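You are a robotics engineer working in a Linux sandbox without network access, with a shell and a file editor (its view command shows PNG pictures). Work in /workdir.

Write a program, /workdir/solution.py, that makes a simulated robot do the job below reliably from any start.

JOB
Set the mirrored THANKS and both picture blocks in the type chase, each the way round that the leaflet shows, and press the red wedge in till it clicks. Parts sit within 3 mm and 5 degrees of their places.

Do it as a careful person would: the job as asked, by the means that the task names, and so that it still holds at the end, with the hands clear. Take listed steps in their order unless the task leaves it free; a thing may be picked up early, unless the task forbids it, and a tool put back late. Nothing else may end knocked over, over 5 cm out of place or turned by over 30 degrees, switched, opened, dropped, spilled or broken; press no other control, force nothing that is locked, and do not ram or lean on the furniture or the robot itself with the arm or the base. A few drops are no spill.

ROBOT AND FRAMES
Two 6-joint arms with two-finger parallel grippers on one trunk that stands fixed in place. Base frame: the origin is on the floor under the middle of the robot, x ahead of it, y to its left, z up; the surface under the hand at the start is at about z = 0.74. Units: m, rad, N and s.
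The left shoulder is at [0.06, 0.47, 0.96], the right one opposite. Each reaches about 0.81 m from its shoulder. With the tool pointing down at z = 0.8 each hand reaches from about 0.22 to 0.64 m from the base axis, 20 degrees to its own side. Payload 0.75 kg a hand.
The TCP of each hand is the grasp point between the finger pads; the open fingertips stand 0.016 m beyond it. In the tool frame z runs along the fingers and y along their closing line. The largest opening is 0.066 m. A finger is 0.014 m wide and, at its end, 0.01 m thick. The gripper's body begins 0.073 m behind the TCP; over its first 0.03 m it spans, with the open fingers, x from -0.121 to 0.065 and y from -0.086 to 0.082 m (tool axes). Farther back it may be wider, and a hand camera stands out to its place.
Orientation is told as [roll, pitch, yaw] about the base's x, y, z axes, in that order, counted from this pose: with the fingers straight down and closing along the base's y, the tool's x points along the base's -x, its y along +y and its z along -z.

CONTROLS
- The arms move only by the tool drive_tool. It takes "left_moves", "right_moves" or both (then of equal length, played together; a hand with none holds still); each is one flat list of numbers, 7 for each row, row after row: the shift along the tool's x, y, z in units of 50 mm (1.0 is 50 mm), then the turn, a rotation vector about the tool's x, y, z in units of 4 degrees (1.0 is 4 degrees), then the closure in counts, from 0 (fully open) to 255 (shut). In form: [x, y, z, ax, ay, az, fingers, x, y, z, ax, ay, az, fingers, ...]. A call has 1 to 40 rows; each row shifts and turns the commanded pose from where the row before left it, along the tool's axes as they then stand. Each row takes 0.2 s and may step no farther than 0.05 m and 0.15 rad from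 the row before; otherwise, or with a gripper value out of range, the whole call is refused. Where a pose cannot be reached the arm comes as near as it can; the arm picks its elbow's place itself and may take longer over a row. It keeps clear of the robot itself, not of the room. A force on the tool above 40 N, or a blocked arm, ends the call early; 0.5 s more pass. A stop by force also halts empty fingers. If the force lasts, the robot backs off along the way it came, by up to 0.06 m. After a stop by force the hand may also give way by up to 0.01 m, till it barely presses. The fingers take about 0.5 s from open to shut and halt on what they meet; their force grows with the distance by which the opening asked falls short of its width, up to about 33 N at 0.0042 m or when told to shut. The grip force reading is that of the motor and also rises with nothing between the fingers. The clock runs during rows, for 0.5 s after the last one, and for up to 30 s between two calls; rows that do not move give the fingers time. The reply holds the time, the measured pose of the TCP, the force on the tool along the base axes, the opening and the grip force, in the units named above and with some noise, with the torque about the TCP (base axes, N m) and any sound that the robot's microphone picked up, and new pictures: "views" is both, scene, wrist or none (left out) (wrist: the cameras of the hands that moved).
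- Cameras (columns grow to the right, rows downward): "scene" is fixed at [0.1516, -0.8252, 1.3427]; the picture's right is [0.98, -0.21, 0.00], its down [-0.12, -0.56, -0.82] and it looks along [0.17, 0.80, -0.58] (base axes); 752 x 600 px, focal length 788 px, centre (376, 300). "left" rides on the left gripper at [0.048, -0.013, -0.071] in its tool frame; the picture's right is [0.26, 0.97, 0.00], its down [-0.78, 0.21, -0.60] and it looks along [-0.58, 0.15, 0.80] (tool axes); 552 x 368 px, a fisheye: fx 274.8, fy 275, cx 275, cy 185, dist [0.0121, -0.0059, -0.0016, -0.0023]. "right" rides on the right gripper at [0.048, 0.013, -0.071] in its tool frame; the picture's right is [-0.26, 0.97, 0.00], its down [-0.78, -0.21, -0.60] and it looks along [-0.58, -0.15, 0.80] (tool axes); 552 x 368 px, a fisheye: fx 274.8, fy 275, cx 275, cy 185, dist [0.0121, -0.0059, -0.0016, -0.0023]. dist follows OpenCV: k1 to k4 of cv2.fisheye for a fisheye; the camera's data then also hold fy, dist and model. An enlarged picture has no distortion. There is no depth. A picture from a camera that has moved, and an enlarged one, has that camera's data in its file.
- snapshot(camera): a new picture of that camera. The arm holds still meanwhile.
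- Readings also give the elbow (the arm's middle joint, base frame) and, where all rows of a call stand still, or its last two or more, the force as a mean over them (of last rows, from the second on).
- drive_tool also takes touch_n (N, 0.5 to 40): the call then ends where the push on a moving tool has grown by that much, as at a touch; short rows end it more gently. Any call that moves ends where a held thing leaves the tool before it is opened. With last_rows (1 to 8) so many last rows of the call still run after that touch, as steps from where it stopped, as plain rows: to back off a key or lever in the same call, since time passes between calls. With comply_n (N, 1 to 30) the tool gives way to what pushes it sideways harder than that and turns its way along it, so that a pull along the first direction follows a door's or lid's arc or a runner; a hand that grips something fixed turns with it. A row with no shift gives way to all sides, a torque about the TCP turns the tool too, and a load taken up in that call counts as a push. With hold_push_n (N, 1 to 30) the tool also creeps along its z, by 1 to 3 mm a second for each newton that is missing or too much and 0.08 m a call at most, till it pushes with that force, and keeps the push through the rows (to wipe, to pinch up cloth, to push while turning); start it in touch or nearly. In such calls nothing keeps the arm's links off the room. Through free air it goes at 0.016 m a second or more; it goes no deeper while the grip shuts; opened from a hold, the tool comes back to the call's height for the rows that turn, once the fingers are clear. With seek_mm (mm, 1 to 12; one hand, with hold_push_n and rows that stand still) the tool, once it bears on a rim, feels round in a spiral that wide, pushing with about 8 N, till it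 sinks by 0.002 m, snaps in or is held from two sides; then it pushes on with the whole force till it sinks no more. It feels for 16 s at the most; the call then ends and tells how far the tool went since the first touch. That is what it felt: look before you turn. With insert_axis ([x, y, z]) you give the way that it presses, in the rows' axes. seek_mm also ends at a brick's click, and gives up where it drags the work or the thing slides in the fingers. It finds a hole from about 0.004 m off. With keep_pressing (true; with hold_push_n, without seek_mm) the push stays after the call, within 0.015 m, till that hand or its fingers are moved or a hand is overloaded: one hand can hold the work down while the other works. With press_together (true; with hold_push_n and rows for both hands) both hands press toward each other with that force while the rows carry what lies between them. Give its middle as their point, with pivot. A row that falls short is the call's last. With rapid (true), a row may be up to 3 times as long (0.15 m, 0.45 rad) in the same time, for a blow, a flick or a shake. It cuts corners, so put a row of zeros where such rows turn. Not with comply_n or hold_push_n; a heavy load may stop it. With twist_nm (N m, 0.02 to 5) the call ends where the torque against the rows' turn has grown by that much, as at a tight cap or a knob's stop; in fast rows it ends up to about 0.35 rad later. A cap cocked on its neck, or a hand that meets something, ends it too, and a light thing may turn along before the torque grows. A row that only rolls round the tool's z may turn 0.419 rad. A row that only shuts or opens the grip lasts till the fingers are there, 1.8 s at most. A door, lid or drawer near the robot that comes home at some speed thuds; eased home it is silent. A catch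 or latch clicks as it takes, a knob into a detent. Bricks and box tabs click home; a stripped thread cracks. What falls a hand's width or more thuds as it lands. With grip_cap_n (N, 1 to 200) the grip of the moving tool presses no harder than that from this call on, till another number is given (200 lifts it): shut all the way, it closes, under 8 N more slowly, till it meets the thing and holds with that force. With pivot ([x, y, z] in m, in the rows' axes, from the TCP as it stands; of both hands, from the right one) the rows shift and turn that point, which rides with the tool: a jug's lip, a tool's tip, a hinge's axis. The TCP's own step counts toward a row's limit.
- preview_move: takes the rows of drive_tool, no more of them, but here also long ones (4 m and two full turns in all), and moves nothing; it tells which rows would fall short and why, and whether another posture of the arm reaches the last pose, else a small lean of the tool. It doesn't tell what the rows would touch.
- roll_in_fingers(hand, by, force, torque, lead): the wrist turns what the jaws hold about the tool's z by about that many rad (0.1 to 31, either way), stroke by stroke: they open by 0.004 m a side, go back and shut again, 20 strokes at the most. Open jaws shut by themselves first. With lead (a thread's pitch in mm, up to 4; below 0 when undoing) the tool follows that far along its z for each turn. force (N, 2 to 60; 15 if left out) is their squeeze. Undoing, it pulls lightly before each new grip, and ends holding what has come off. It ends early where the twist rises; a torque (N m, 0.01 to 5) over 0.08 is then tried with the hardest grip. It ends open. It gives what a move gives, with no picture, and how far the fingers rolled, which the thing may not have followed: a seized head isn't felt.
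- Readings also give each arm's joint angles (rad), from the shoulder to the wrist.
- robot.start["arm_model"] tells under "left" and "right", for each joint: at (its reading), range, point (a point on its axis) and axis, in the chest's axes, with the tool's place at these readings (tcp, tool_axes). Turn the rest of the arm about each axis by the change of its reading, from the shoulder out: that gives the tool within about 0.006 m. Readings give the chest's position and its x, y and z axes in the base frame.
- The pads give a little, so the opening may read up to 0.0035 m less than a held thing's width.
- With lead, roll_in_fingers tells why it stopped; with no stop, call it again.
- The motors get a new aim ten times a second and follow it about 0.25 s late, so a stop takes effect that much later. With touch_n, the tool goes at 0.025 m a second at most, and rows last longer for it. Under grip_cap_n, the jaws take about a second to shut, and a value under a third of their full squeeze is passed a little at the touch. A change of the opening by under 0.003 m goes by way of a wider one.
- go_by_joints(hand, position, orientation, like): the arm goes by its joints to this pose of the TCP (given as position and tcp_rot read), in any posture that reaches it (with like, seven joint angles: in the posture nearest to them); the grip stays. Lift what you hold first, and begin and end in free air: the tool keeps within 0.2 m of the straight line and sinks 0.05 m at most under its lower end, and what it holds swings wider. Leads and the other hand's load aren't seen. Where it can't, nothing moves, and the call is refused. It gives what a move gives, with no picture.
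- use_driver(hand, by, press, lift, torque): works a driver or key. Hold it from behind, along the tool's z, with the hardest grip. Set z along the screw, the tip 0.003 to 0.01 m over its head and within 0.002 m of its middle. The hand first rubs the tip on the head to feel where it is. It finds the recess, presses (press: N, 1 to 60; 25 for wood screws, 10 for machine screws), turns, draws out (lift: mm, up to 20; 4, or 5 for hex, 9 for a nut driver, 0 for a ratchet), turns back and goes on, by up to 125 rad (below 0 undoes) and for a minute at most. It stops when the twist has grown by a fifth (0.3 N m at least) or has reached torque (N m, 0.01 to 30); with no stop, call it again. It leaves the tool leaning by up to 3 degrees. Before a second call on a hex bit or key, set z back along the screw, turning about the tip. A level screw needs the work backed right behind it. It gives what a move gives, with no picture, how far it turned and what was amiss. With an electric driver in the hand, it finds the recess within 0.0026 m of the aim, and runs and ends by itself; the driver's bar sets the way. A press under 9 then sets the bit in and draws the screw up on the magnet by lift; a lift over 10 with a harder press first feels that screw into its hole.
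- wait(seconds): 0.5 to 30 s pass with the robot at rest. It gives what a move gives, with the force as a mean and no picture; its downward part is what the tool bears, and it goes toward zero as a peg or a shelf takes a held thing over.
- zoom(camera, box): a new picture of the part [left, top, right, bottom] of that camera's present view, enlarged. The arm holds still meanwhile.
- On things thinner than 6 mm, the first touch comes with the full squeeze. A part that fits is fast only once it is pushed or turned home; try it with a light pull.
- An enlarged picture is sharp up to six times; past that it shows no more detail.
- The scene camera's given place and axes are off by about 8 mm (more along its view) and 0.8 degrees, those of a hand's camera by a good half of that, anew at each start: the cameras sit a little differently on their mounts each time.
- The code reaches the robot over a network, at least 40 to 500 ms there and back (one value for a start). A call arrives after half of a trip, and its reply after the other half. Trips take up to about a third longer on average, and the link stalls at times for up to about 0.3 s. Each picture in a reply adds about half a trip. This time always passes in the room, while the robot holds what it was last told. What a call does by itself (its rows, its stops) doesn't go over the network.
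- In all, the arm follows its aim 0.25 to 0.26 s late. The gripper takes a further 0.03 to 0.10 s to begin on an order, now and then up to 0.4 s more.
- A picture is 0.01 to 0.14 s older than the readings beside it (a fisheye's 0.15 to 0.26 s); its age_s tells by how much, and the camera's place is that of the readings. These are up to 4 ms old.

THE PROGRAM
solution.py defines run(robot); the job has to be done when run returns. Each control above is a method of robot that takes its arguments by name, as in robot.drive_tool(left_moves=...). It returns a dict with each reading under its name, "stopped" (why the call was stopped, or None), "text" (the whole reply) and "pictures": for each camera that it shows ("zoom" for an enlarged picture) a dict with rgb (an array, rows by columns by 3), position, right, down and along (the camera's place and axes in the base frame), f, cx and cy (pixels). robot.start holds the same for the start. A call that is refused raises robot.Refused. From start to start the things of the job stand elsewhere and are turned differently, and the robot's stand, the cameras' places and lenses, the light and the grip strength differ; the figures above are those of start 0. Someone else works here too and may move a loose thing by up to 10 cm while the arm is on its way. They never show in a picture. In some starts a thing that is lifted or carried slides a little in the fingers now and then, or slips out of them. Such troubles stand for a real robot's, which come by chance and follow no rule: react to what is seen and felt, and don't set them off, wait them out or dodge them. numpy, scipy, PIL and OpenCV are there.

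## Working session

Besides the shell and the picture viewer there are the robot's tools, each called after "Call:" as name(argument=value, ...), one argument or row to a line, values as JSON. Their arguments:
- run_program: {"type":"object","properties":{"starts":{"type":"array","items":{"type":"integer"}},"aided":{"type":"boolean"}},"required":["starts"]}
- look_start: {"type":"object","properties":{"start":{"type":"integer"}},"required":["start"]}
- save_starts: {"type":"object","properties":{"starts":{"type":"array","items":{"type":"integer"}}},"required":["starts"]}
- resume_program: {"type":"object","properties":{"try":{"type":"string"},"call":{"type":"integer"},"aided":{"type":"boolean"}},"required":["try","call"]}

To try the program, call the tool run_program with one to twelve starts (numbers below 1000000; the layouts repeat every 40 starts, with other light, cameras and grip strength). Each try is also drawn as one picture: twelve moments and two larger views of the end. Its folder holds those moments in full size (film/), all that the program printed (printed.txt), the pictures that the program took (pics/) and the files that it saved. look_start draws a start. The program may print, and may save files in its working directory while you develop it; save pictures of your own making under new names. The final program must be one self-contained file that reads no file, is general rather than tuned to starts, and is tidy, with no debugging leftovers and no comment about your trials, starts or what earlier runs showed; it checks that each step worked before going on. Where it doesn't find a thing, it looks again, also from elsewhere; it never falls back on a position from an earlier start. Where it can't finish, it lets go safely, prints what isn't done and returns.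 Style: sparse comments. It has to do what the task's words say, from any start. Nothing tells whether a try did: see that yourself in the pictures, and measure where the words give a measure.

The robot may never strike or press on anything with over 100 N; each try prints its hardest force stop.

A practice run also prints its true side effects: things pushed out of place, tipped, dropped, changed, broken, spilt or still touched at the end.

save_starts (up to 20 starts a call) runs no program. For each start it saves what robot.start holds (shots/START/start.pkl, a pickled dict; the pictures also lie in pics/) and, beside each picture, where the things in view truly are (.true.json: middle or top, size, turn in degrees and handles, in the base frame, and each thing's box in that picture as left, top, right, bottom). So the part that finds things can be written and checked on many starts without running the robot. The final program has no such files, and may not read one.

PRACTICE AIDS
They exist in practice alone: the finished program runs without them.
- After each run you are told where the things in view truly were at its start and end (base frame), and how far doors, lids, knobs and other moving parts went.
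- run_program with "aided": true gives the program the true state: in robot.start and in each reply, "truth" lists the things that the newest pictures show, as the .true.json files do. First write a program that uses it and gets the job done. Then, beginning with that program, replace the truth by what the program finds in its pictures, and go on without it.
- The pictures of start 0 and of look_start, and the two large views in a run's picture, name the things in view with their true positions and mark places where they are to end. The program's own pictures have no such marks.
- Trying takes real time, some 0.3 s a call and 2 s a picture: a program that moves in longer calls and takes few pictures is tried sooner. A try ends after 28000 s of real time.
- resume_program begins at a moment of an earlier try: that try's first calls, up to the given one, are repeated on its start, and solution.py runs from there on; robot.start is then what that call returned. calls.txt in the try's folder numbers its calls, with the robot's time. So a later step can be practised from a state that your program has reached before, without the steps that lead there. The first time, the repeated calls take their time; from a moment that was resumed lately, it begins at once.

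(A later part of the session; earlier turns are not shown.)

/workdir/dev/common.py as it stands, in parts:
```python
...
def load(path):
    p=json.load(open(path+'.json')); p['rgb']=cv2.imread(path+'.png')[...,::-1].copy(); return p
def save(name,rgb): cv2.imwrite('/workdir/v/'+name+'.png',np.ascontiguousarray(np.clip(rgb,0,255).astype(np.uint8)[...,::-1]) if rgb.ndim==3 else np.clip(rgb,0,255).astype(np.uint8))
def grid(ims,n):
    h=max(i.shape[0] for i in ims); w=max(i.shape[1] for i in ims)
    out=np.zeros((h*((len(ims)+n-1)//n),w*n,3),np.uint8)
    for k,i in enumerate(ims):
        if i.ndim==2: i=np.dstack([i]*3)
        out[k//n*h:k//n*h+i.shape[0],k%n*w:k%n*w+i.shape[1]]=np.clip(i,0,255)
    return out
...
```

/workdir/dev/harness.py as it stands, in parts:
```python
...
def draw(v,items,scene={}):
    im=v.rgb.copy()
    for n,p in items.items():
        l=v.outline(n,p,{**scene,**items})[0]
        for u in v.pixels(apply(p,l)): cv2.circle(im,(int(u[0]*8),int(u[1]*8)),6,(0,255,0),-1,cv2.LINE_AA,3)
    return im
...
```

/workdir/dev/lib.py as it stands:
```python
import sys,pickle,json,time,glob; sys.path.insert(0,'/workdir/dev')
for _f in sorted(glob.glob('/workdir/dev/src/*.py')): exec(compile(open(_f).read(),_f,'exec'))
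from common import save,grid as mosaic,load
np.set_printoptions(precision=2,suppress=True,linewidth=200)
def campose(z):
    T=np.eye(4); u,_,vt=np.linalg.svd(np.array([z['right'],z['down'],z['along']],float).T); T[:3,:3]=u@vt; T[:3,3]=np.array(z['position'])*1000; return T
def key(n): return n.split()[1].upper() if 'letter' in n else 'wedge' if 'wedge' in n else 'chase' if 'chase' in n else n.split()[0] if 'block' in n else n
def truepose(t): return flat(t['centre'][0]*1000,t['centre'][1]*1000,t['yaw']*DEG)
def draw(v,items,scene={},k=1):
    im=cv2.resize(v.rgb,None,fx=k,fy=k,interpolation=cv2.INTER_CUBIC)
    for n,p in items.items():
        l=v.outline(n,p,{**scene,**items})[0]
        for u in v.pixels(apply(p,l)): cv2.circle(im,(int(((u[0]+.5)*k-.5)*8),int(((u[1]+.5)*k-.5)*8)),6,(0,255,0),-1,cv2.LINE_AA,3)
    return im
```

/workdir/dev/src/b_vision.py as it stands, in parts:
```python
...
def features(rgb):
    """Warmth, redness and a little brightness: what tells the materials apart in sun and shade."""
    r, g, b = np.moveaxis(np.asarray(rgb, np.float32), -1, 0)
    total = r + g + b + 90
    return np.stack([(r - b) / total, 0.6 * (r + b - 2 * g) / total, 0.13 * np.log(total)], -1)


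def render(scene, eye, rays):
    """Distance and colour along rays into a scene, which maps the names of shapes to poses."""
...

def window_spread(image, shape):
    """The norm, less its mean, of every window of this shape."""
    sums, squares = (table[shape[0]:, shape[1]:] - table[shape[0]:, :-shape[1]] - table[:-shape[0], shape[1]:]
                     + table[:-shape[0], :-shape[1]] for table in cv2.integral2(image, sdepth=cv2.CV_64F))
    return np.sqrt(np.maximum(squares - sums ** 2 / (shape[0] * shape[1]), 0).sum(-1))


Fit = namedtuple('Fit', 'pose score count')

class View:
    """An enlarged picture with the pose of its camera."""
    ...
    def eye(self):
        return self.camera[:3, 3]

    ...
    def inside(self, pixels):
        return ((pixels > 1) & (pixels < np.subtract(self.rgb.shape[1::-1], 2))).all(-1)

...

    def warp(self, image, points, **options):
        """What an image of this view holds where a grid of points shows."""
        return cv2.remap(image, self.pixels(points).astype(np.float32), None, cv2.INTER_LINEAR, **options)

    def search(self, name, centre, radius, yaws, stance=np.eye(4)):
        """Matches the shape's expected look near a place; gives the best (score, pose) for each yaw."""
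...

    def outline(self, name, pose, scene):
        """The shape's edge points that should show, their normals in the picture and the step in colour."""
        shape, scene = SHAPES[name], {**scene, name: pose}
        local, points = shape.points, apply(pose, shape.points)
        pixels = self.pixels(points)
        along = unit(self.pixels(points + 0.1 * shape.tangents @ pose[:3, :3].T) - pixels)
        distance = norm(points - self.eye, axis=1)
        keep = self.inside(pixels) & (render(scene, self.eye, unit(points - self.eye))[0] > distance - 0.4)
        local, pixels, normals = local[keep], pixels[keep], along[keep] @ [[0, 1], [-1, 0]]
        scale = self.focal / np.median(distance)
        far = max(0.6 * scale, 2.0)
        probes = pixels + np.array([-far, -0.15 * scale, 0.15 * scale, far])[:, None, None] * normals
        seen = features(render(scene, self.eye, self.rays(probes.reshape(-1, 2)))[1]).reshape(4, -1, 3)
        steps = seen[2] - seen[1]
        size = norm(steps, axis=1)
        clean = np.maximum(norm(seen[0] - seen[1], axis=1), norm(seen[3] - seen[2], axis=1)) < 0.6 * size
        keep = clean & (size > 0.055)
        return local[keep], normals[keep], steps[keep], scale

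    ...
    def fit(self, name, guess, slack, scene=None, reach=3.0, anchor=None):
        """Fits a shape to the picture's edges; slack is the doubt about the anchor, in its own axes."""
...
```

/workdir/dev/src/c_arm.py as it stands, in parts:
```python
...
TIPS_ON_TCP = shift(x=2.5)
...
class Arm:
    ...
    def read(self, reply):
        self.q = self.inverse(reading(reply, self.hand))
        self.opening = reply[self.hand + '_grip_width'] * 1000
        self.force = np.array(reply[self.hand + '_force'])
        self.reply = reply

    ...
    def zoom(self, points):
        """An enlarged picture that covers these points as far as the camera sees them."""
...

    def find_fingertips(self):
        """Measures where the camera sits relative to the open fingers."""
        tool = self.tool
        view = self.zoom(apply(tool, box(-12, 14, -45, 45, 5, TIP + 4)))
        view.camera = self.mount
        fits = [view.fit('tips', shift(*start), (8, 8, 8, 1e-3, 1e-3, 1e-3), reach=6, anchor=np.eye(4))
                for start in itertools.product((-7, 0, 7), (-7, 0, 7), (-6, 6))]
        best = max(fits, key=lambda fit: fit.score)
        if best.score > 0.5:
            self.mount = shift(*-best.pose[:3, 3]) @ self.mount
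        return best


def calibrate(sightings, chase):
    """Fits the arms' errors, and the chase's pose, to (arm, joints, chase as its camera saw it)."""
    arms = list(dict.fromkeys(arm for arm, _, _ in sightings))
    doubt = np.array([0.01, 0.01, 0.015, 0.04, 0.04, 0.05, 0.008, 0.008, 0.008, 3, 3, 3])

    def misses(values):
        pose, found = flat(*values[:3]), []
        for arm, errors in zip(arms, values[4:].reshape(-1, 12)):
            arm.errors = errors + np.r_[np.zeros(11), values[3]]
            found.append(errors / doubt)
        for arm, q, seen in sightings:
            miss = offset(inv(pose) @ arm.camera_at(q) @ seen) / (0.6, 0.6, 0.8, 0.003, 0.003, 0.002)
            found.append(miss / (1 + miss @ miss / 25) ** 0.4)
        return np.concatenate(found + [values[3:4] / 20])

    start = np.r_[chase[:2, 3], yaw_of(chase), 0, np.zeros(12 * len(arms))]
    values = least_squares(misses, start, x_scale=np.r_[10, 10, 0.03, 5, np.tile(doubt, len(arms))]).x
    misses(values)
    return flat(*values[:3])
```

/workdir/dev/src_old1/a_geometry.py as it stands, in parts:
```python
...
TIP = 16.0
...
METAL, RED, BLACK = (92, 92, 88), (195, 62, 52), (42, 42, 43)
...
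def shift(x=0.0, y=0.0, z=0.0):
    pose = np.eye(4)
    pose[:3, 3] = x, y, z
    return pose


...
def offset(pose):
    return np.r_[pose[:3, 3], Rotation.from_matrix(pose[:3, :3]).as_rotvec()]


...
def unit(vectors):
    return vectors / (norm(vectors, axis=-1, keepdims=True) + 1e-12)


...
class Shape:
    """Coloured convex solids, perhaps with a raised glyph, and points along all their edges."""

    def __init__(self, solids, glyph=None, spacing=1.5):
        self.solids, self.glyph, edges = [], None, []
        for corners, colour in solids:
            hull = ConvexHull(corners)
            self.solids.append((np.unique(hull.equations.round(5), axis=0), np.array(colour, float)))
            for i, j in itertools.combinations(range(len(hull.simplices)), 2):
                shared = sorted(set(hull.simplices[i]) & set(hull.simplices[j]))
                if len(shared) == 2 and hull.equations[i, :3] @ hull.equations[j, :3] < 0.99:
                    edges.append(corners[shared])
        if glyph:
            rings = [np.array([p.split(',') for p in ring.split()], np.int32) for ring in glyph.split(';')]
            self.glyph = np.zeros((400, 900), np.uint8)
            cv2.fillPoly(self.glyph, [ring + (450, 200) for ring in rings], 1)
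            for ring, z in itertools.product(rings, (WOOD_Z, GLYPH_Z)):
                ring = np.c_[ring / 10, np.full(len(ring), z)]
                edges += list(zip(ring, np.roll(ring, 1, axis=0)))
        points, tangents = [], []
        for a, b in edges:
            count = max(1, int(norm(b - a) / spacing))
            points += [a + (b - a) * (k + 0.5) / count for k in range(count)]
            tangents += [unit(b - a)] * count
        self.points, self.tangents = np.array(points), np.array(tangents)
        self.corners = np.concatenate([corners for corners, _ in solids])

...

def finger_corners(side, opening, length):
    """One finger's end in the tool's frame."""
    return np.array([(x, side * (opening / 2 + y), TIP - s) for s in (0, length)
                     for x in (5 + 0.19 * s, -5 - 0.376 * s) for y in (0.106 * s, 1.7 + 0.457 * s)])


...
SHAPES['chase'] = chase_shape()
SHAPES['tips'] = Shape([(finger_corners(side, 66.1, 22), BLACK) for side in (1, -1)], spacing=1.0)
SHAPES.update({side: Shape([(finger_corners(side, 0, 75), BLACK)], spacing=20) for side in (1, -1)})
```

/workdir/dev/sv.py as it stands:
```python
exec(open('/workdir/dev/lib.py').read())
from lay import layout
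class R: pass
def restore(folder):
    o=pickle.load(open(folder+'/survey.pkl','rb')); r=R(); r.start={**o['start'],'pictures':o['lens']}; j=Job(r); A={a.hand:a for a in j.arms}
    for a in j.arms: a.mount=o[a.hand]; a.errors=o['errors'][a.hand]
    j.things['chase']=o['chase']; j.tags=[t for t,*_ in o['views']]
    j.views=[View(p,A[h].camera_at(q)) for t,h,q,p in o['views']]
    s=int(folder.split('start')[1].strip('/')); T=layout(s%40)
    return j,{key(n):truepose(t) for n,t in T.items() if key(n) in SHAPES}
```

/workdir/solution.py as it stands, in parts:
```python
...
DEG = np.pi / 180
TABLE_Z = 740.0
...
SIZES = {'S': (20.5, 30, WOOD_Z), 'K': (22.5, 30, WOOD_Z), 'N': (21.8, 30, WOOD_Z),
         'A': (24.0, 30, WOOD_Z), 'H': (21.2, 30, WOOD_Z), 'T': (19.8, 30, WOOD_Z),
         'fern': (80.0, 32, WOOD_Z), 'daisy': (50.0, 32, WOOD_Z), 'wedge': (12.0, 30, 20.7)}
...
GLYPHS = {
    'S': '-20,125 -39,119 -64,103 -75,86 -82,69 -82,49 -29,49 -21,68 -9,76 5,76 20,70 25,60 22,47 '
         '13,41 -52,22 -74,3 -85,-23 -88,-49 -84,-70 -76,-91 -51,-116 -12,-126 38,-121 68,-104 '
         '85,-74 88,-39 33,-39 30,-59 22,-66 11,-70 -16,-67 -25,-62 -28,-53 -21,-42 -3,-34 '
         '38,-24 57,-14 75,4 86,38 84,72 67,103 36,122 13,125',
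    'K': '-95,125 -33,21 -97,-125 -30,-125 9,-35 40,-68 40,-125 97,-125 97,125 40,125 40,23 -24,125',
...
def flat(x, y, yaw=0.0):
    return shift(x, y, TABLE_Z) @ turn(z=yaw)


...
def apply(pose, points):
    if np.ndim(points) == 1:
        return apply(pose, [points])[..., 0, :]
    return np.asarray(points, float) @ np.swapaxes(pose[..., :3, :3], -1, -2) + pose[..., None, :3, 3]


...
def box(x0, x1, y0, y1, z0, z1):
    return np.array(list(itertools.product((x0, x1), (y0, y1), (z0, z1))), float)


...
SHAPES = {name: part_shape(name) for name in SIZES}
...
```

View /workdir/v/a.png

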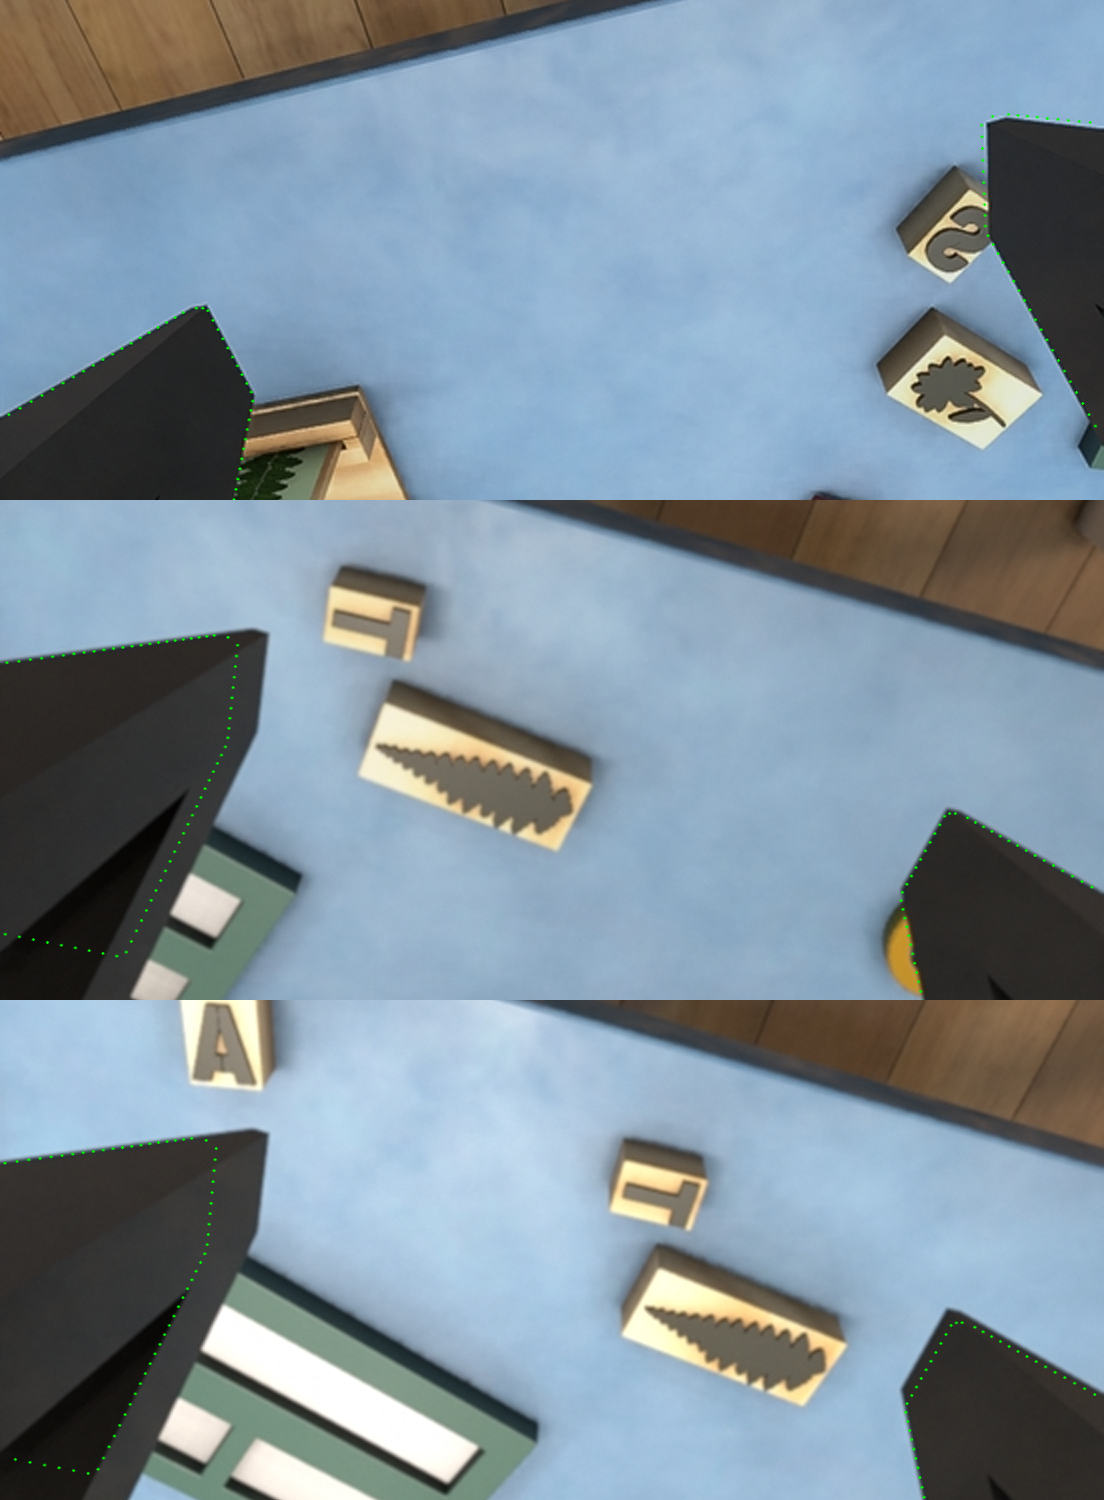

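View /workdir/v/b.png

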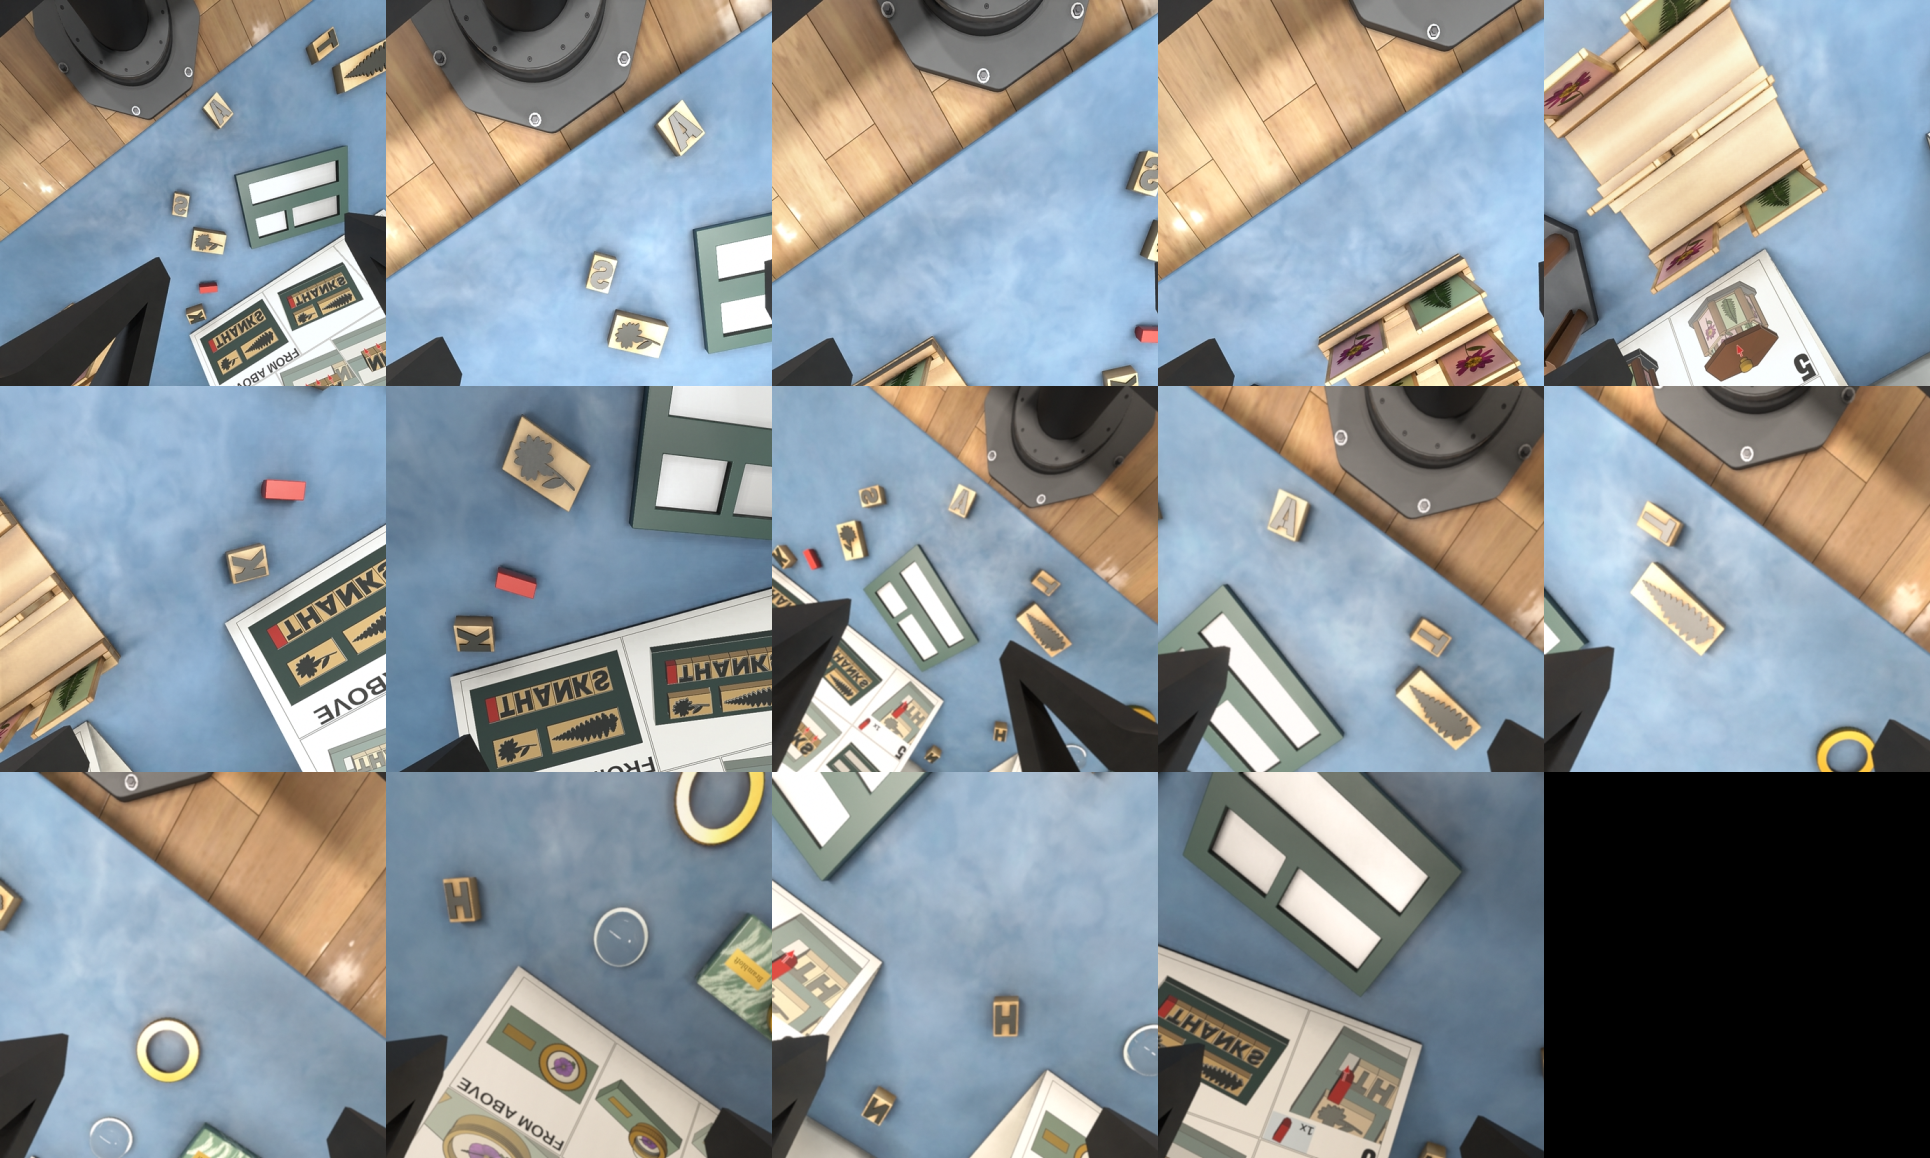

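```bash
cd /workdir; python - <<'E'
p='dev/src/a_geometry.py'; s=open(p).read()
s=s.replace("def __init__(self, solids, glyph=None, spacing=1.5):","def __init__(self, solids, glyph=None, spacing=1.5, lowest=-np.inf):")
s=s.replace('''        self.points, self.tangents = np.array(points), np.array(tangents)
''','''        keep = np.array(points)[:, 2] > lowest
        self.points, self.tangents = np.array(points)[keep], np.array(tangents)[keep]
''')
s=s.replace('''def finger_corners(side, opening, length):''','''def finger_corners(side, opening):''').replace("for s in (0, length)","for s in (0, 75)")
s=s.replace("Shape([(finger_corners(side, 66.1, 22), BLACK) for side in (1, -1)], spacing=1.0)","Shape([(finger_corners(side, 66.1), BLACK) for side in (1, -1)], spacing=0.7, lowest=TIP - 22)")
s=s.replace("finger_corners(side, 0, 75)","finger_corners(side, 0)")
open(p,'w').write(s)
E
cat > dev/t12.py <<'E'
exec(open('/workdir/dev/sv.py').read())
ims=[]
for run in ('runs/016_start34','runs/016_start1','runs/016_start12'):
  j,T=restore(run); Z=sorted(glob.glob(run+'/pics/*zoom.png'))
  for i in ((0,15,16) if '34' in run else (0,14)):
    p=load(Z[i][:-4]); a=j.arms[i>0]; v=View(p,inv(TIPS_ON_TCP)@a.told_mount); ray=unit(np.array([0,0,TIP])-v.eye)
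    for sl in (1e-3,.01):
        fits=[v.fit('tips',shift(*(ray*d)),(8,8,8,sl,sl,sl),reach=10,anchor=np.eye(4)) for d in np.arange(-18,19,3)]
        fits.sort(key=lambda f:-f.score); print(i,[(round(float(f.score),2),offset(f.pose)*[1,1,1,57,57,57]) for f in fits[:3]])
    if i in (15,14): ims.append(draw(v,{'tips':fits[0].pose},k=2)[300:800])
save('a',mosaic(ims,1))
E
python dev/t12.py
```

```text
0 [(0.6, array([ 1.43,  2.73, -3.68, -0.  , -0.  ,  0.  ])), (0.6, array([ 1.43,  2.73, -3.68, -0.  , -0.  ,  0.  ])), (0.6, array([ 1.43,  2.73, -3.68, -0.  , -0.  ,  0.  ]))]
0 [(0.78, array([ 1.36,  2.83, -4.14, -0.23, -0.03,  0.3 ])), (0.78, array([ 1.36,  2.83, -4.14, -0.23, -0.03,  0.3 ])), (0.78, array([ 1.36,  2.83, -4.14, -0.23, -0.03,  0.3 ]))]
15 [(0.65, array([-4.12,  5.83, 11.58, -0.  , -0.  ,  0.  ])), (0.58, array([-2.08,  6.4 ,  6.9 , -0.  , -0.  ,  0.  ])), (0.58, array([-2.09,  6.4 ,  6.91, -0.  , -0.  ,  0.  ]))]
15 [(0.8, array([-2.08,  6.51,  5.94, -0.22,  0.02,  0.5 ])), (0.8, array([-2.08,  6.51,  5.95, -0.22,  0.02,  0.5 ])), (0.8, array([-2.08,  6.51,  5.94, -0.22,  0.02,  0.5 ]))]
16 [(0.66, array([-2.01,  6.47,  6.8 , -0.  , -0.  ,  0.  ])), (0.66, array([-2.01,  6.48,  6.81, -0.  , -0.  ,  0.  ])), (0.66, array([-2.01,  6.48,  6.81, -0.  , -0.  ,  0.  ]))]
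16 [(0.82, array([-2.02,  6.52,  6.  , -0.27,  0.09,  0.38])), (0.82, array([-2.02,  6.52,  6.  , -0.27,  0.09,  0.38])), (0.82, array([-2.02,  6.52,  6.  , -0.27,  0.09,  0.38]))]
0 [(0.77, array([ 3.4 ,  1.67, -6.37, -0.  ,  0.  ,  0.  ])), (0.77, array([ 3.4 ,  1.67, -6.37, -0.  ,  0.  ,  0.  ])), (0.77, array([ 3.4 ,  1.67, -6.37, -0.  ,  0.  ,  0.  ]))]
0 [(0.77, array([ 3.41,  1.65, -6.39, -0.06,  0.01, -0.  ])), (0.77, array([ 3.41,  1.65, -6.39, -0.06,  0.01, -0.  ])), (0.77, array([ 3.41,  1.65, -6.39, -0.06,  0.01, -0.  ]))]
14 [(0.87, array([-2.23,  0.88,  2.86,  0.  , -0.  , -0.  ])), (0.87, array([-2.23,  0.88,  2.86,  0.  , -0.  , -0.  ])), (0.87, array([-2.23,  0.88,  2.86,  0.  , -0.  , -0.  ]))]
14 [(0.9, array([-2.25,  0.9 ,  2.97,  0.13, -0.02,  0.01])), (0.9, array([-2.25,  0.9 ,  2.97,  0.13, -0.02,  0.01])), (0.9, array([-2.25,  0.9 ,  2.97,  0.13, -0.02,  0.01]))]
0 [(0.93, array([ 2.43,  3.61,  0.45, -0.  , -0.  , -0.  ])), (0.93, array([ 2.43,  3.61,  0.45, -0.  , -0.  , -0.  ])), (0.93, array([ 2.43,  3.61,  0.45, -0.  , -0.  , -0.  ]))]
0 [(0.93, array([ 2.43,  3.59,  0.43, -0.06, -0.  , -0.03])), (0.93, array([ 2.43,  3.59,  0.43, -0.06, -0.  , -0.03])), (0.93, array([ 2.43,  3.59,  0.43, -0.06, -0.  , -0.03]))]
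14 [(0.9, array([-1.17,  2.23,  2.66,  0.  , -0.  , -0.  ])), (0.9, array([-1.17,  2.23,  2.66,  0.  , -0.  , -0.  ])), (0.89, array([-1.16,  2.23,  2.64,  0.  , -0.  , -0.  ]))]
14 [(0.93, array([-1.19,  2.21,  2.86,  0.07, -0.13, -0.08])), (0.93, array([-1.19,  2.21,  2.86,  0.07, -0.13, -0.08])), (0.93, array([-1.19,  2.21,  2.86,  0.07, -0.13, -0.08]))]
```

```bash
cd /workdir; python - <<'E'
p='dev/src/c_arm.py'; s=open(p).read()
a=s.index('    def find_fingertips('); b=s.index('\n\ndef calibrate')
s=s[:a]+'''    def fingertips(self):
        """Where the open fingers show, against where the camera's seat has them."""
        view = self.zoom(apply(self.tool, box(-12, 14, -45, 45, 5, TIP + 4)))
        view.camera = self.mount
        ray = unit((0, 0, TIP) - view.eye)
        return max((view.fit('tips', shift(*ray * depth), (8, 8, 8, 0.01, 0.01, 0.01), reach=10, anchor=np.eye(4))
                    for depth in range(-18, 19, 3)), key=lambda fit: fit.score)
'''+s[b:]
open(p,'w').write(s)
p='dev/src/b_vision.py'; s=open(p).read()
s=s.replace('''    def outline(self''','''    def on_plane(self, pixels, height):
        rays = self.rays(pixels)
        return self.eye + rays * ((TABLE_Z + height - self.eye[2]) / np.minimum(rays[:, 2:], -0.01))

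    def blue(self):
        """The pixels that show the table top, less small patches such as those printed on a leaflet."""
        warmth, redness = self.features[..., 0], self.features[..., 1]
        mask = (warmth < min(0.5 * np.percentile(warmth, 10), -0.04)) & (abs(redness) < 0.035)
        _, labels, stats, _ = cv2.connectedComponentsWithStats(cv2.erode(mask.astype(np.uint8), None))
        side = 50 * self.focal / (self.eye[2] - TABLE_Z)
        return cv2.dilate(((labels > 0) & (stats[labels, cv2.CC_STAT_AREA] > side ** 2)).astype(np.uint8), None)

    def warm_spots(self):
        """Middle, radius and wholeness of each patch of wood or red that stands on the table."""
        scale, blue = self.focal / (self.eye[2] - TABLE_Z), self.blue()
        disc = cv2.getStructuringElement(cv2.MORPH_ELLIPSE, (int(4 * scale) * 2 + 1,) * 2)
        count, labels = cv2.connectedComponents(
            cv2.morphologyEx((self.features[..., 0] > 0.06).astype(np.uint8), cv2.MORPH_CLOSE, disc))
        for label in range(1, count):
            mask = (labels == label).astype(np.uint8)
            if not 80 < mask.sum() / scale ** 2 < 9000:
                continue
            rim = cv2.dilate(mask, disc, iterations=2) > cv2.dilate(mask, disc)
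            pixels = np.argwhere(mask)[:, ::-1]
            if blue[rim].mean() > 0.25:
                centre, radius = cv2.minEnclosingCircle(self.on_plane(pixels, 15)[:, :2].astype(np.float32))
                yield np.array(centre), radius, blue[rim].mean() * self.inside(pixels).all()

    def likeness(self, name, pose, scene=None):
        """How well the picture agrees with a shape at this pose, in and just around it."""
        corners = apply(pose, SHAPES[name].corners)
        scale = self.focal / norm(corners.mean(0) - self.eye)
        mask = np.zeros(self.rgb.shape[:2], np.uint8)
        hull = cv2.convexHull(self.pixels(corners).clip(-2000, 2000).astype(np.int32))
        cv2.polylines(cv2.fillConvexPoly(mask, hull, 1), [hull], True, 1, int(3 * scale) + 1)
        pixels = np.argwhere(mask)[::max(1, int(mask.sum() / 4000)), ::-1]
        if len(pixels) < 50:
            return 0.0
        wanted = features(render({**(scene or {}), name: pose}, self.eye, self.rays(pixels))[1])
        seen = self.features[pixels[:, 1], pixels[:, 0]]
        return float(unit((wanted - wanted.mean(0)).ravel()) @ unit((seen - seen.mean(0)).ravel()))

    def outline(self''')
open(p,'w').write(s)
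E
cat > dev/t13.py <<'E'
exec(open('/workdir/dev/sv.py').read())
for run in sys.argv[1:]:
  j,T=restore(run); print(run,offset(inv(T['chase'])@j.things['chase']))
  save('a',mosaic([cv2.resize(np.where(v.blue()[...,None],v.rgb//3+np.uint8([0,100,0]),v.rgb),None,fx=.5,fy=.5,interpolation=cv2.INTER_AREA) for v in j.views],7))
  n_=0
  for k,v in enumerate(j.views):
    for c,r,w in v.warm_spots():
        tn=min(SIZES,key=lambda n:norm(T[n][:2,3]-c) if n in T else 1e9); d=norm(T[tn][:2,3]-c)
        if d<30 and (w<.5 or k%3): continue
        t0=time.time(); F=[]
        for n in SIZES:
            S=v.search(n,c,max(8,r-10),np.arange(0,360,10)*DEG); sc=np.array([s for s,_ in S])
            F+=[(S[i][0],n,S[i][1]) for i in range(36) if sc[i]>=max(sc[i-1],sc[(i+1)%36])]
        F.sort(key=lambda f:-f[0]); G=[]
        for s,n,p in F[:6]:
            f=v.fit(n,p,(5,5,3,.005,.005,.15),reach=2.5); G.append((v.likeness(n,f.pose),f.score,s,n,f.pose))
        G.sort(key=lambda g:-g[0]*g[1])
        e=offset(inv(T[tn])@G[0][4])*[1,1,1,57,57,57]
        print(k,tn if d<30 else 'none',c.round(),round(r),round(w,2),'|',' '.join('%s %.2f/%.2f/%.2f'%(g[3],g[2],g[0],g[1]) for g in G[:4]),e[[0,1,2,5]].round(1) if d<30 else '')
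E
python dev/t13.py runs/016_start12
```

```text
runs/016_start12 [-5.88 -2.21  0.    0.    0.    0.01]
0 S [ 360. -304.] 22 0.97 | S 0.81/0.73/0.79 S 0.81/0.73/0.77 T 0.75/0.71/0.65 T 0.74/0.70/0.63 [   1.9    9.7   -1.1 -178.8]
7 none [443.  41.] 24 0.0 | K 0.73/0.51/0.46 N 0.71/0.39/0.42 N 0.71/0.39/0.42 wedge 0.70/0.48/0.31 
8 none [593. -38.] 29 0.0 | S 0.37/0.10/0.15 K 0.37/0.15/0.05 T 0.37/0.17/0.04 N 0.39/0.15/0.03 
8 none [ 580. -108.] 43 0.4 | wedge 0.93/0.77/0.45 wedge 0.93/0.77/0.45 K 0.45/0.40/0.20 wedge 0.51/0.29/0.13 
8 none [ 428. -293.] 18 0.0 | T 0.26/0.32/0.15 T 0.26/0.32/0.15 S 0.29/0.25/0.14 S 0.29/0.23/0.13 
9 none [610. -72.] 139 0.0 | wedge 0.89/0.71/0.41 wedge 0.89/0.71/0.41 K 0.64/0.28/0.13 T 0.58/0.21/0.12 
9 wedge [ 553. -118.] 18 0.67 | wedge 0.90/0.71/0.41 wedge 0.90/0.71/0.41 T 0.42/0.25/0.22 K 0.43/0.33/0.12 [  -2.4    4.5    1.5 -178.8]
9 none [442.  28.] 15 0.0 | T 0.36/0.62/0.51 S 0.38/0.72/0.33 S 0.39/0.61/0.23 K 0.36/0.61/0.22 
10 none [610. -99.] 135 0.0 | wedge 0.94/0.73/0.52 wedge 0.94/0.73/0.52 T 0.63/0.24/0.15 K 0.66/0.24/0.12 
10 none [436.  29.] 11 0.0 | T 0.36/0.40/0.39 A 0.34/0.40/0.38 H 0.36/0.47/0.16 H 0.36/0.47/0.16 
11 none [445.  23.] 16 0.0 | K 0.35/0.27/0.30 S 0.40/0.23/0.29 S 0.40/0.22/0.28 H 0.34/0.15/0.25 
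11 none [ 583. -109.] 33 0.0 | wedge 0.77/0.68/0.33 wedge 0.77/0.68/0.33 K 0.46/0.35/0.13 wedge 0.50/0.27/0.05 
12 none [576. -68.] 74 0.0 | wedge 0.87/0.68/0.37 wedge 0.87/0.68/0.37 K 0.55/0.29/0.06 N 0.52/0.14/0.06 
12 none [303. -83.] 25 0.0 | N 0.38/0.43/0.23 N 0.38/0.43/0.23 S 0.38/0.38/0.16 T 0.37/0.18/0.06 
13 none [387. 304.] 112 0.0 | N 0.79/0.77/0.81 N 0.79/0.77/0.81 H 0.80/0.76/0.72 H 0.80/0.76/0.72 
14 none [339. 269.] 26 0.0 | K 0.24/0.32/0.18 T 0.25/0.33/0.17 S 0.25/0.31/0.17 N 0.25/0.30/0.12 
15 T [491. 187.] 20 0.55 | T 0.68/0.67/0.62 S 0.69/0.64/0.54 S 0.68/0.63/0.54 H 0.67/0.63/0.48 [   5.6    5.3    0.1 -178.8]
15 none [424. 306.] 30 0.35 | K 0.38/0.25/0.08 K 0.38/0.24/0.08 K 0.36/0.24/0.07 K 0.36/0.22/0.06 
15 none [349. 421.] 30 0.0 | S 0.37/0.19/0.06 N 0.39/0.19/0.06 N 0.39/0.19/0.06 H 0.38/0.19/0.06 
16 none [495. 282.] 22 0.0 | S 0.37/0.30/0.14 S 0.38/0.31/0.13 H 0.36/0.31/0.13 H 0.36/0.31/0.13 
18 H [628. 148.] 21 0.93 | H 0.84/0.78/0.68 H 0.84/0.78/0.67 N 0.83/0.73/0.70 N 0.83/0.73/0.70 [  -8.     7.7    1.4 -178.7]
19 none [676.  26.] 89 0.42 | wedge 0.84/0.81/0.64 wedge 0.84/0.81/0.64 S 0.61/0.08/0.06 S 0.61/-0.04/0.04 
19 none [828.  37.] 42 0.0 | K 0.58/0.32/0.07 S 0.58/0.29/0.07 N 0.60/0.28/0.07 N 0.60/0.28/0.07 
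19 none [612. 248.] 14 0.0 | K 0.45/0.17/0.18 H 0.45/0.16/0.16 K 0.51/0.20/0.11 T 0.46/0.24/0.09 
21 none [302. -79.] 41 0.0 | wedge 0.62/0.59/0.35 wedge 0.62/0.59/0.35 N 0.56/0.32/0.21 N 0.56/0.32/0.21 
21 wedge [ 553. -119.] 18 0.93 | wedge 0.93/0.74/0.38 wedge 0.93/0.74/0.38 K 0.47/0.41/0.18 K 0.46/0.38/0.09 [-3.5  4.3 -0.5 -2.4]
22 none [299. -82.] 16 0.0 | wedge 0.56/0.58/0.29 wedge 0.56/0.58/0.29 K 0.48/0.55/0.29 T 0.49/0.60/0.23 
23 none [443.  38.] 22 0.0 | wedge 0.55/0.40/0.24 wedge 0.55/0.40/0.24 H 0.53/0.29/0.06 H 0.53/0.29/0.06 
24 wedge [ 553. -118.] 22 0.99 | wedge 0.92/0.78/0.52 wedge 0.92/0.78/0.52 T 0.46/0.36/0.15 wedge 0.50/0.28/0.08 [-5.6  6.3 -2.1  0.5]
25 none [443.  42.] 21 0.0 | T 0.63/0.44/0.33 T 0.64/0.44/0.33 K 0.65/0.35/0.19 T 0.62/0.39/0.14 
```

```bash
cd /workdir; cat > dev/t14.py <<'E'
exec(open('/workdir/dev/sv.py').read())
j,T=restore(sys.argv[1]); ims=[]
for k in map(int,sys.argv[2:]):
    v=j.views[k]; ims+=[v.rgb,np.dstack([v.blue()*255,(v.features[...,0]>.06)*255,(v.features[...,0]+.2)*600])]
    print(k,np.percentile(v.features[...,0],[5,10,50,90,99]))
save('a',mosaic([cv2.resize(np.clip(i,0,255).astype(np.uint8),None,fx=.8,fy=.8,interpolation=cv2.INTER_AREA) for i in ims],4))
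E
python dev/t14.py runs/016_start12 0 2 6 9 15 18
```

```text
0 [-0.06 -0.05  0.03  0.19  0.21]
2 [-0.05 -0.04 -0.01  0.19  0.21]
6 [-0.06 -0.05  0.04  0.08  0.23]
9 [-0.06 -0.05 -0.02  0.06  0.13]
15 [-0.05 -0.05 -0.02  0.18  0.21]
18 [-0.07 -0.06 -0.04  0.04  0.13]
```

View /workdir/v/a.png

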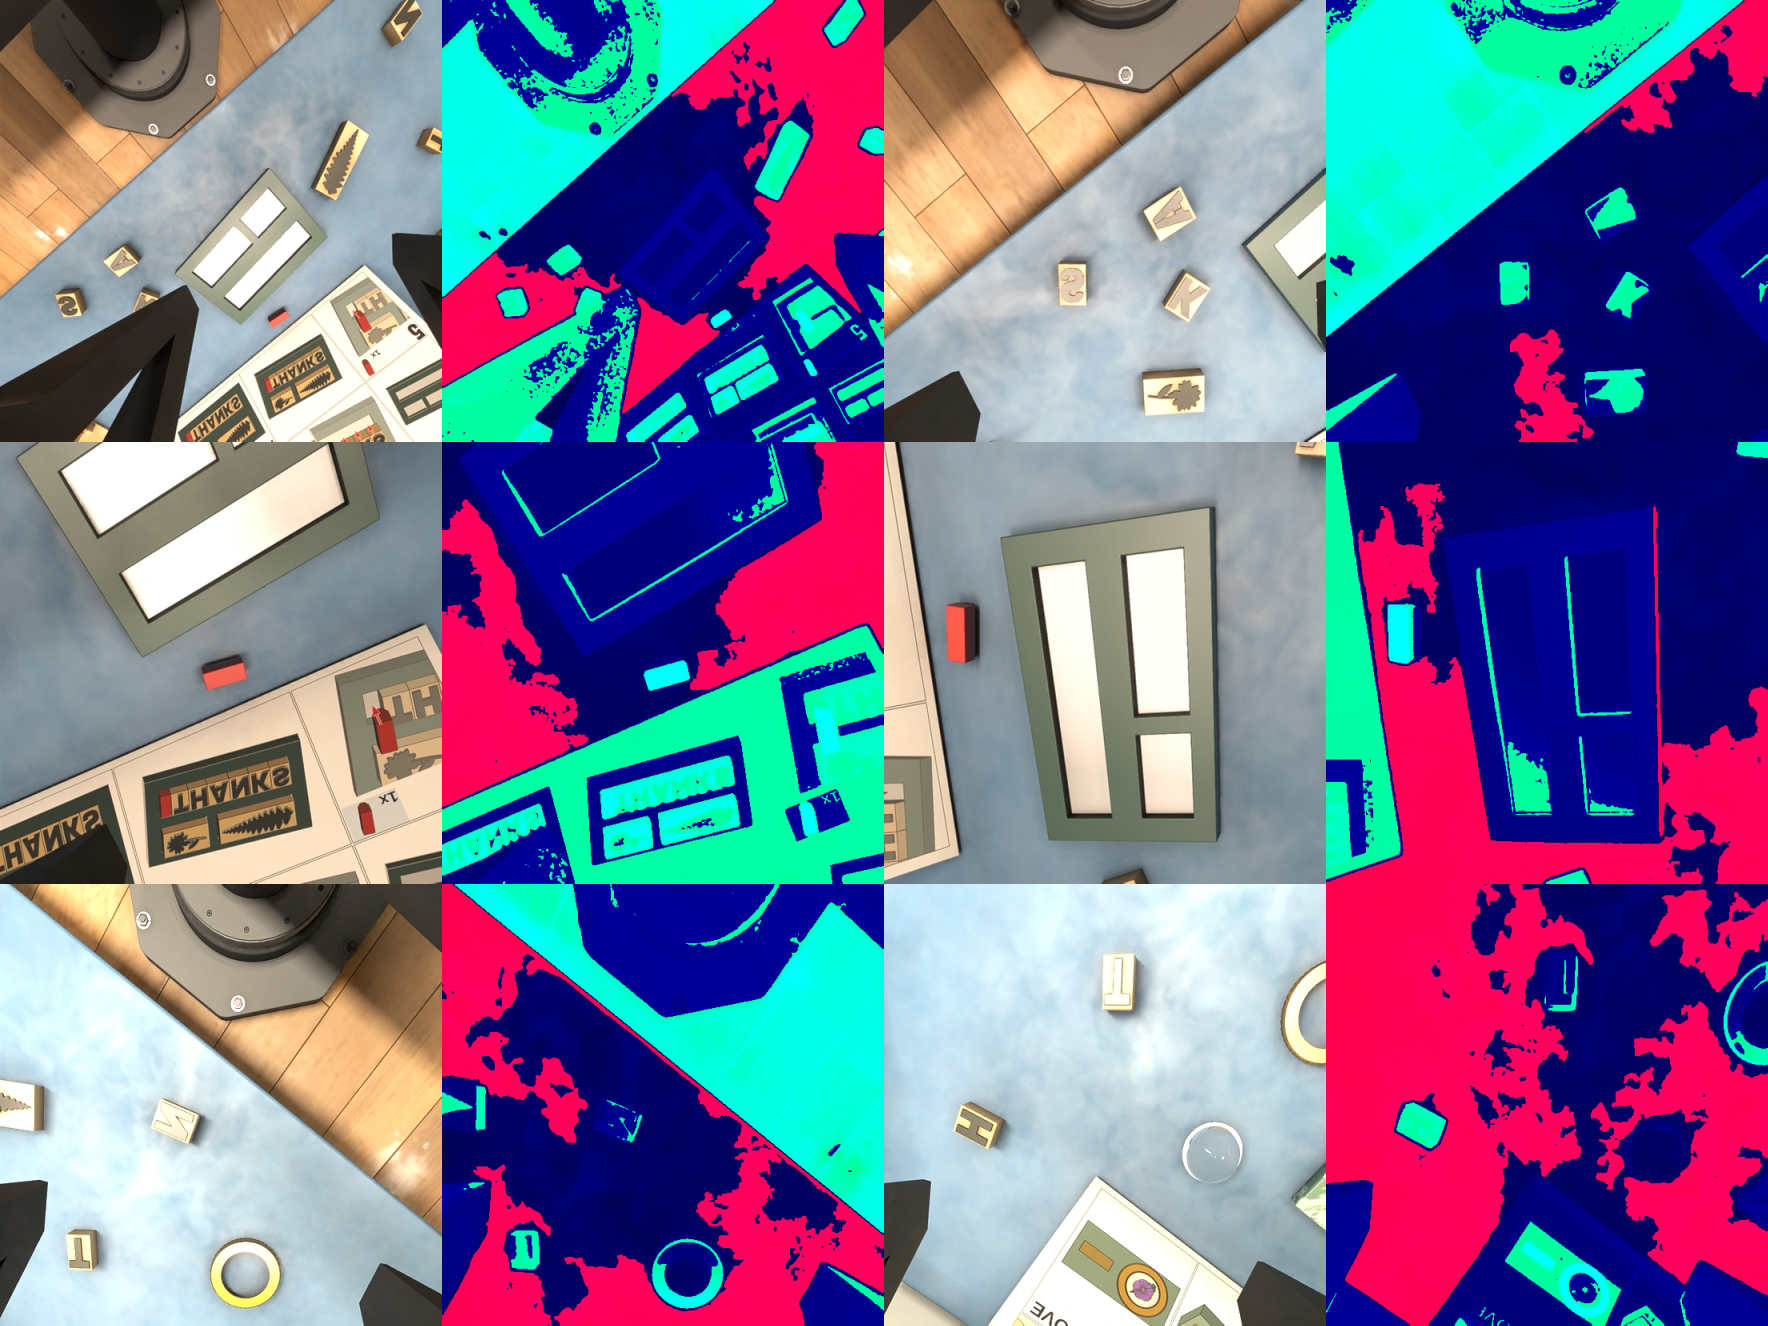

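```bash
cd /workdir; python - <<'E'
p='dev/src/b_vision.py'; s=open(p).read()
a=s.index('def window_spread'); b=s.index('Fit = namedtuple')
s=s[:a]+s[b:]
a=s.index('    def warp('); b=s.index('    def outline(')
s=s[:a]+'''    def on_plane(self, pixels, height):
        rays = self.rays(np.asarray(pixels))
        return self.eye + rays * ((TABLE_Z + height - self.eye[2]) / np.minimum(rays[:, 2:], -0.01))

    def warp(self, image, corner, step, shape, outside=0):
        """An image of this view, laid out on a plane: rows along the corner's x, columns along its y."""
        lens = np.array([[self.focal, 0, self.centre[0]], [0, self.focal, self.centre[1]], [0, 0, 1]])
        plane = lens @ (inv(self.camera) @ corner)[:3, [1, 0, 3]] * (step, step, 1)
        return cv2.warpPerspective(image, plane, tuple(shape[::-1]), borderValue=outside,
                                   flags=cv2.INTER_LINEAR | cv2.WARP_INVERSE_MAP)

    def blue(self):
        """The pixels that show the table top, less small patches such as those printed on a leaflet."""
        coldest = self.features[..., 0] <= np.percentile(self.features[..., 0], 10)
        usual = np.median(self.features[coldest], axis=0)
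        warmth, redness, light = np.moveaxis(self.features - usual, -1, 0)
        mask = (warmth < max(0.045, -usual[0] / 2)) & (abs(redness) < 0.03) & (light > -0.09) & (usual[0] < -0.02)
        _, labels, stats, _ = cv2.connectedComponentsWithStats(cv2.erode(mask.astype(np.uint8), None))
        side = 50 * self.focal / (self.eye[2] - TABLE_Z)
        return cv2.dilate(((labels > 0) & (stats[labels, cv2.CC_STAT_AREA] > side ** 2)).astype(np.uint8), None)

    def search(self, name, centre, radius, yaws=np.arange(36) * 10 * DEG, stance=None, allowed=None):
        """Matches a shape's expected look near a place, and gives (score, pose) for each yaw, best first.

        An upright block is matched by its glyph alone and in any colours, since glare can turn it white.
        """
        by_glyph = name in GLYPHS and stance is None
        stance = np.eye(4) if stance is None else stance
        corners = apply(stance, SHAPES[name].corners)
        step = 2.5 if name == 'chase' else 1.0 if radius > 30 else 0.6
        half = (abs(corners[:, :2]).max(0) / step).astype(int) + (0 if by_glyph else 4)
        top, reach = corners[:, 2].max() + 1.4 * by_glyph, half + int(radius / step)
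        cells = grid(*(np.arange(-n, n + 1) * step for n in half), top)
        image = cv2.GaussianBlur(self.features, (0, 0), 0.3 * step * self.focal / norm(self.eye - (*centre, TABLE_Z)))
        outside, found = np.median(image[::8, ::8], (0, 1)).tolist(), []
        for yaw in yaws:
            frame = flat(*centre, yaw)
            rays = unit(apply(frame, cells.reshape(-1, 3)) - self.eye)
            wanted = features(render({name: frame @ stance}, self.eye, rays)[1]).reshape(cells.shape)
            wanted = cv2.GaussianBlur(wanted - wanted.mean((0, 1)), (0, 0), 0.7)
            layout = frame @ shift(*-reach * step, top), step, 2 * reach + 1
            seen = self.warp(image, *layout, outside) - np.float32(outside)
            mean, square = (cv2.blur(values, cells.shape[1::-1]) for values in (seen, seen * seen))
            spread = np.sqrt(((square - mean * mean) @ np.ones(3, np.float32) + 1e-4) * wanted[..., 0].size)
            if by_glyph:
                scores = norm(cv2.filter2D(seen, -1, wanted[..., 0] / norm(wanted[..., 0])), axis=-1) / spread
            else:
                scores = sum(cv2.filter2D(seen[..., k], -1, wanted[..., k]) for k in range(3))
                scores /= norm(wanted) * np.maximum(spread, 0.3 * norm(wanted))
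            if allowed is not None:
                scores *= self.warp(allowed, *layout)
            scores = scores[half[0]:-half[0], half[1]:-half[1]]
            best = np.unravel_index(scores.argmax(), scores.shape)
            found.append((float(scores[best]), frame @ shift(*(best + half - reach) * step) @ stance))
        return sorted(found, key=lambda match: -match[0])

'''+s[b:]
open(p,'w').write(s)
E
cat > dev/t13.py <<'E'
exec(open('/workdir/dev/sv.py').read())
for run in sys.argv[1:]:
  j,T=restore(run); print(run,offset(inv(T['chase'])@j.things['chase']))
  save('a',mosaic([cv2.resize(np.where(v.blue()[...,None],v.rgb//3+np.uint8([0,100,0]),v.rgb),None,fx=.5,fy=.5,interpolation=cv2.INTER_AREA) for v in j.views],7))
  res={n:[] for n in SIZES}; t0=time.time()
  for k,v in enumerate(j.views):
    if j.tags[k]!='survey': continue
    b=v.blue(); sc=v.focal/(v.eye[2]-TABLE_Z); al=(cv2.blur(b.astype(np.float32),(int(80*sc),)*2)>.25).astype(np.uint8)
    c=v.on_plane([v.centre],20)[0] if 0 else v.on_plane([(276,276)],20)[0]; r=min(norm(v.on_plane([(0,276),(276,0),(552,276),(276,552)],20)-c,axis=1).max()*1.2,260)
    for n in SIZES:
        s,p=v.search(n,c[:2],r,allowed=al)[0]
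        tn=min(SIZES,key=lambda n:norm(T[n][:2,3]-p[:2,3])); d=norm(T[tn][:2,3]-p[:2,3]); res[n].append((s,k,tn if d<20 else '-',round(offset(inv(T[tn])@p)[5]/DEG) if tn==n else ''))
  for n in res: print(n,' | '.join('%.2f v%d %s %s'%r for r in sorted(res[n],reverse=True)[:6]))
  print(time.time()-t0)
E
python dev/t13.py runs/016_start34 runs/016_start12
```

```text
Still running in the background as job /tmp/bash_jobs.1000/d9d325ad2db2 (pid 3057).
```

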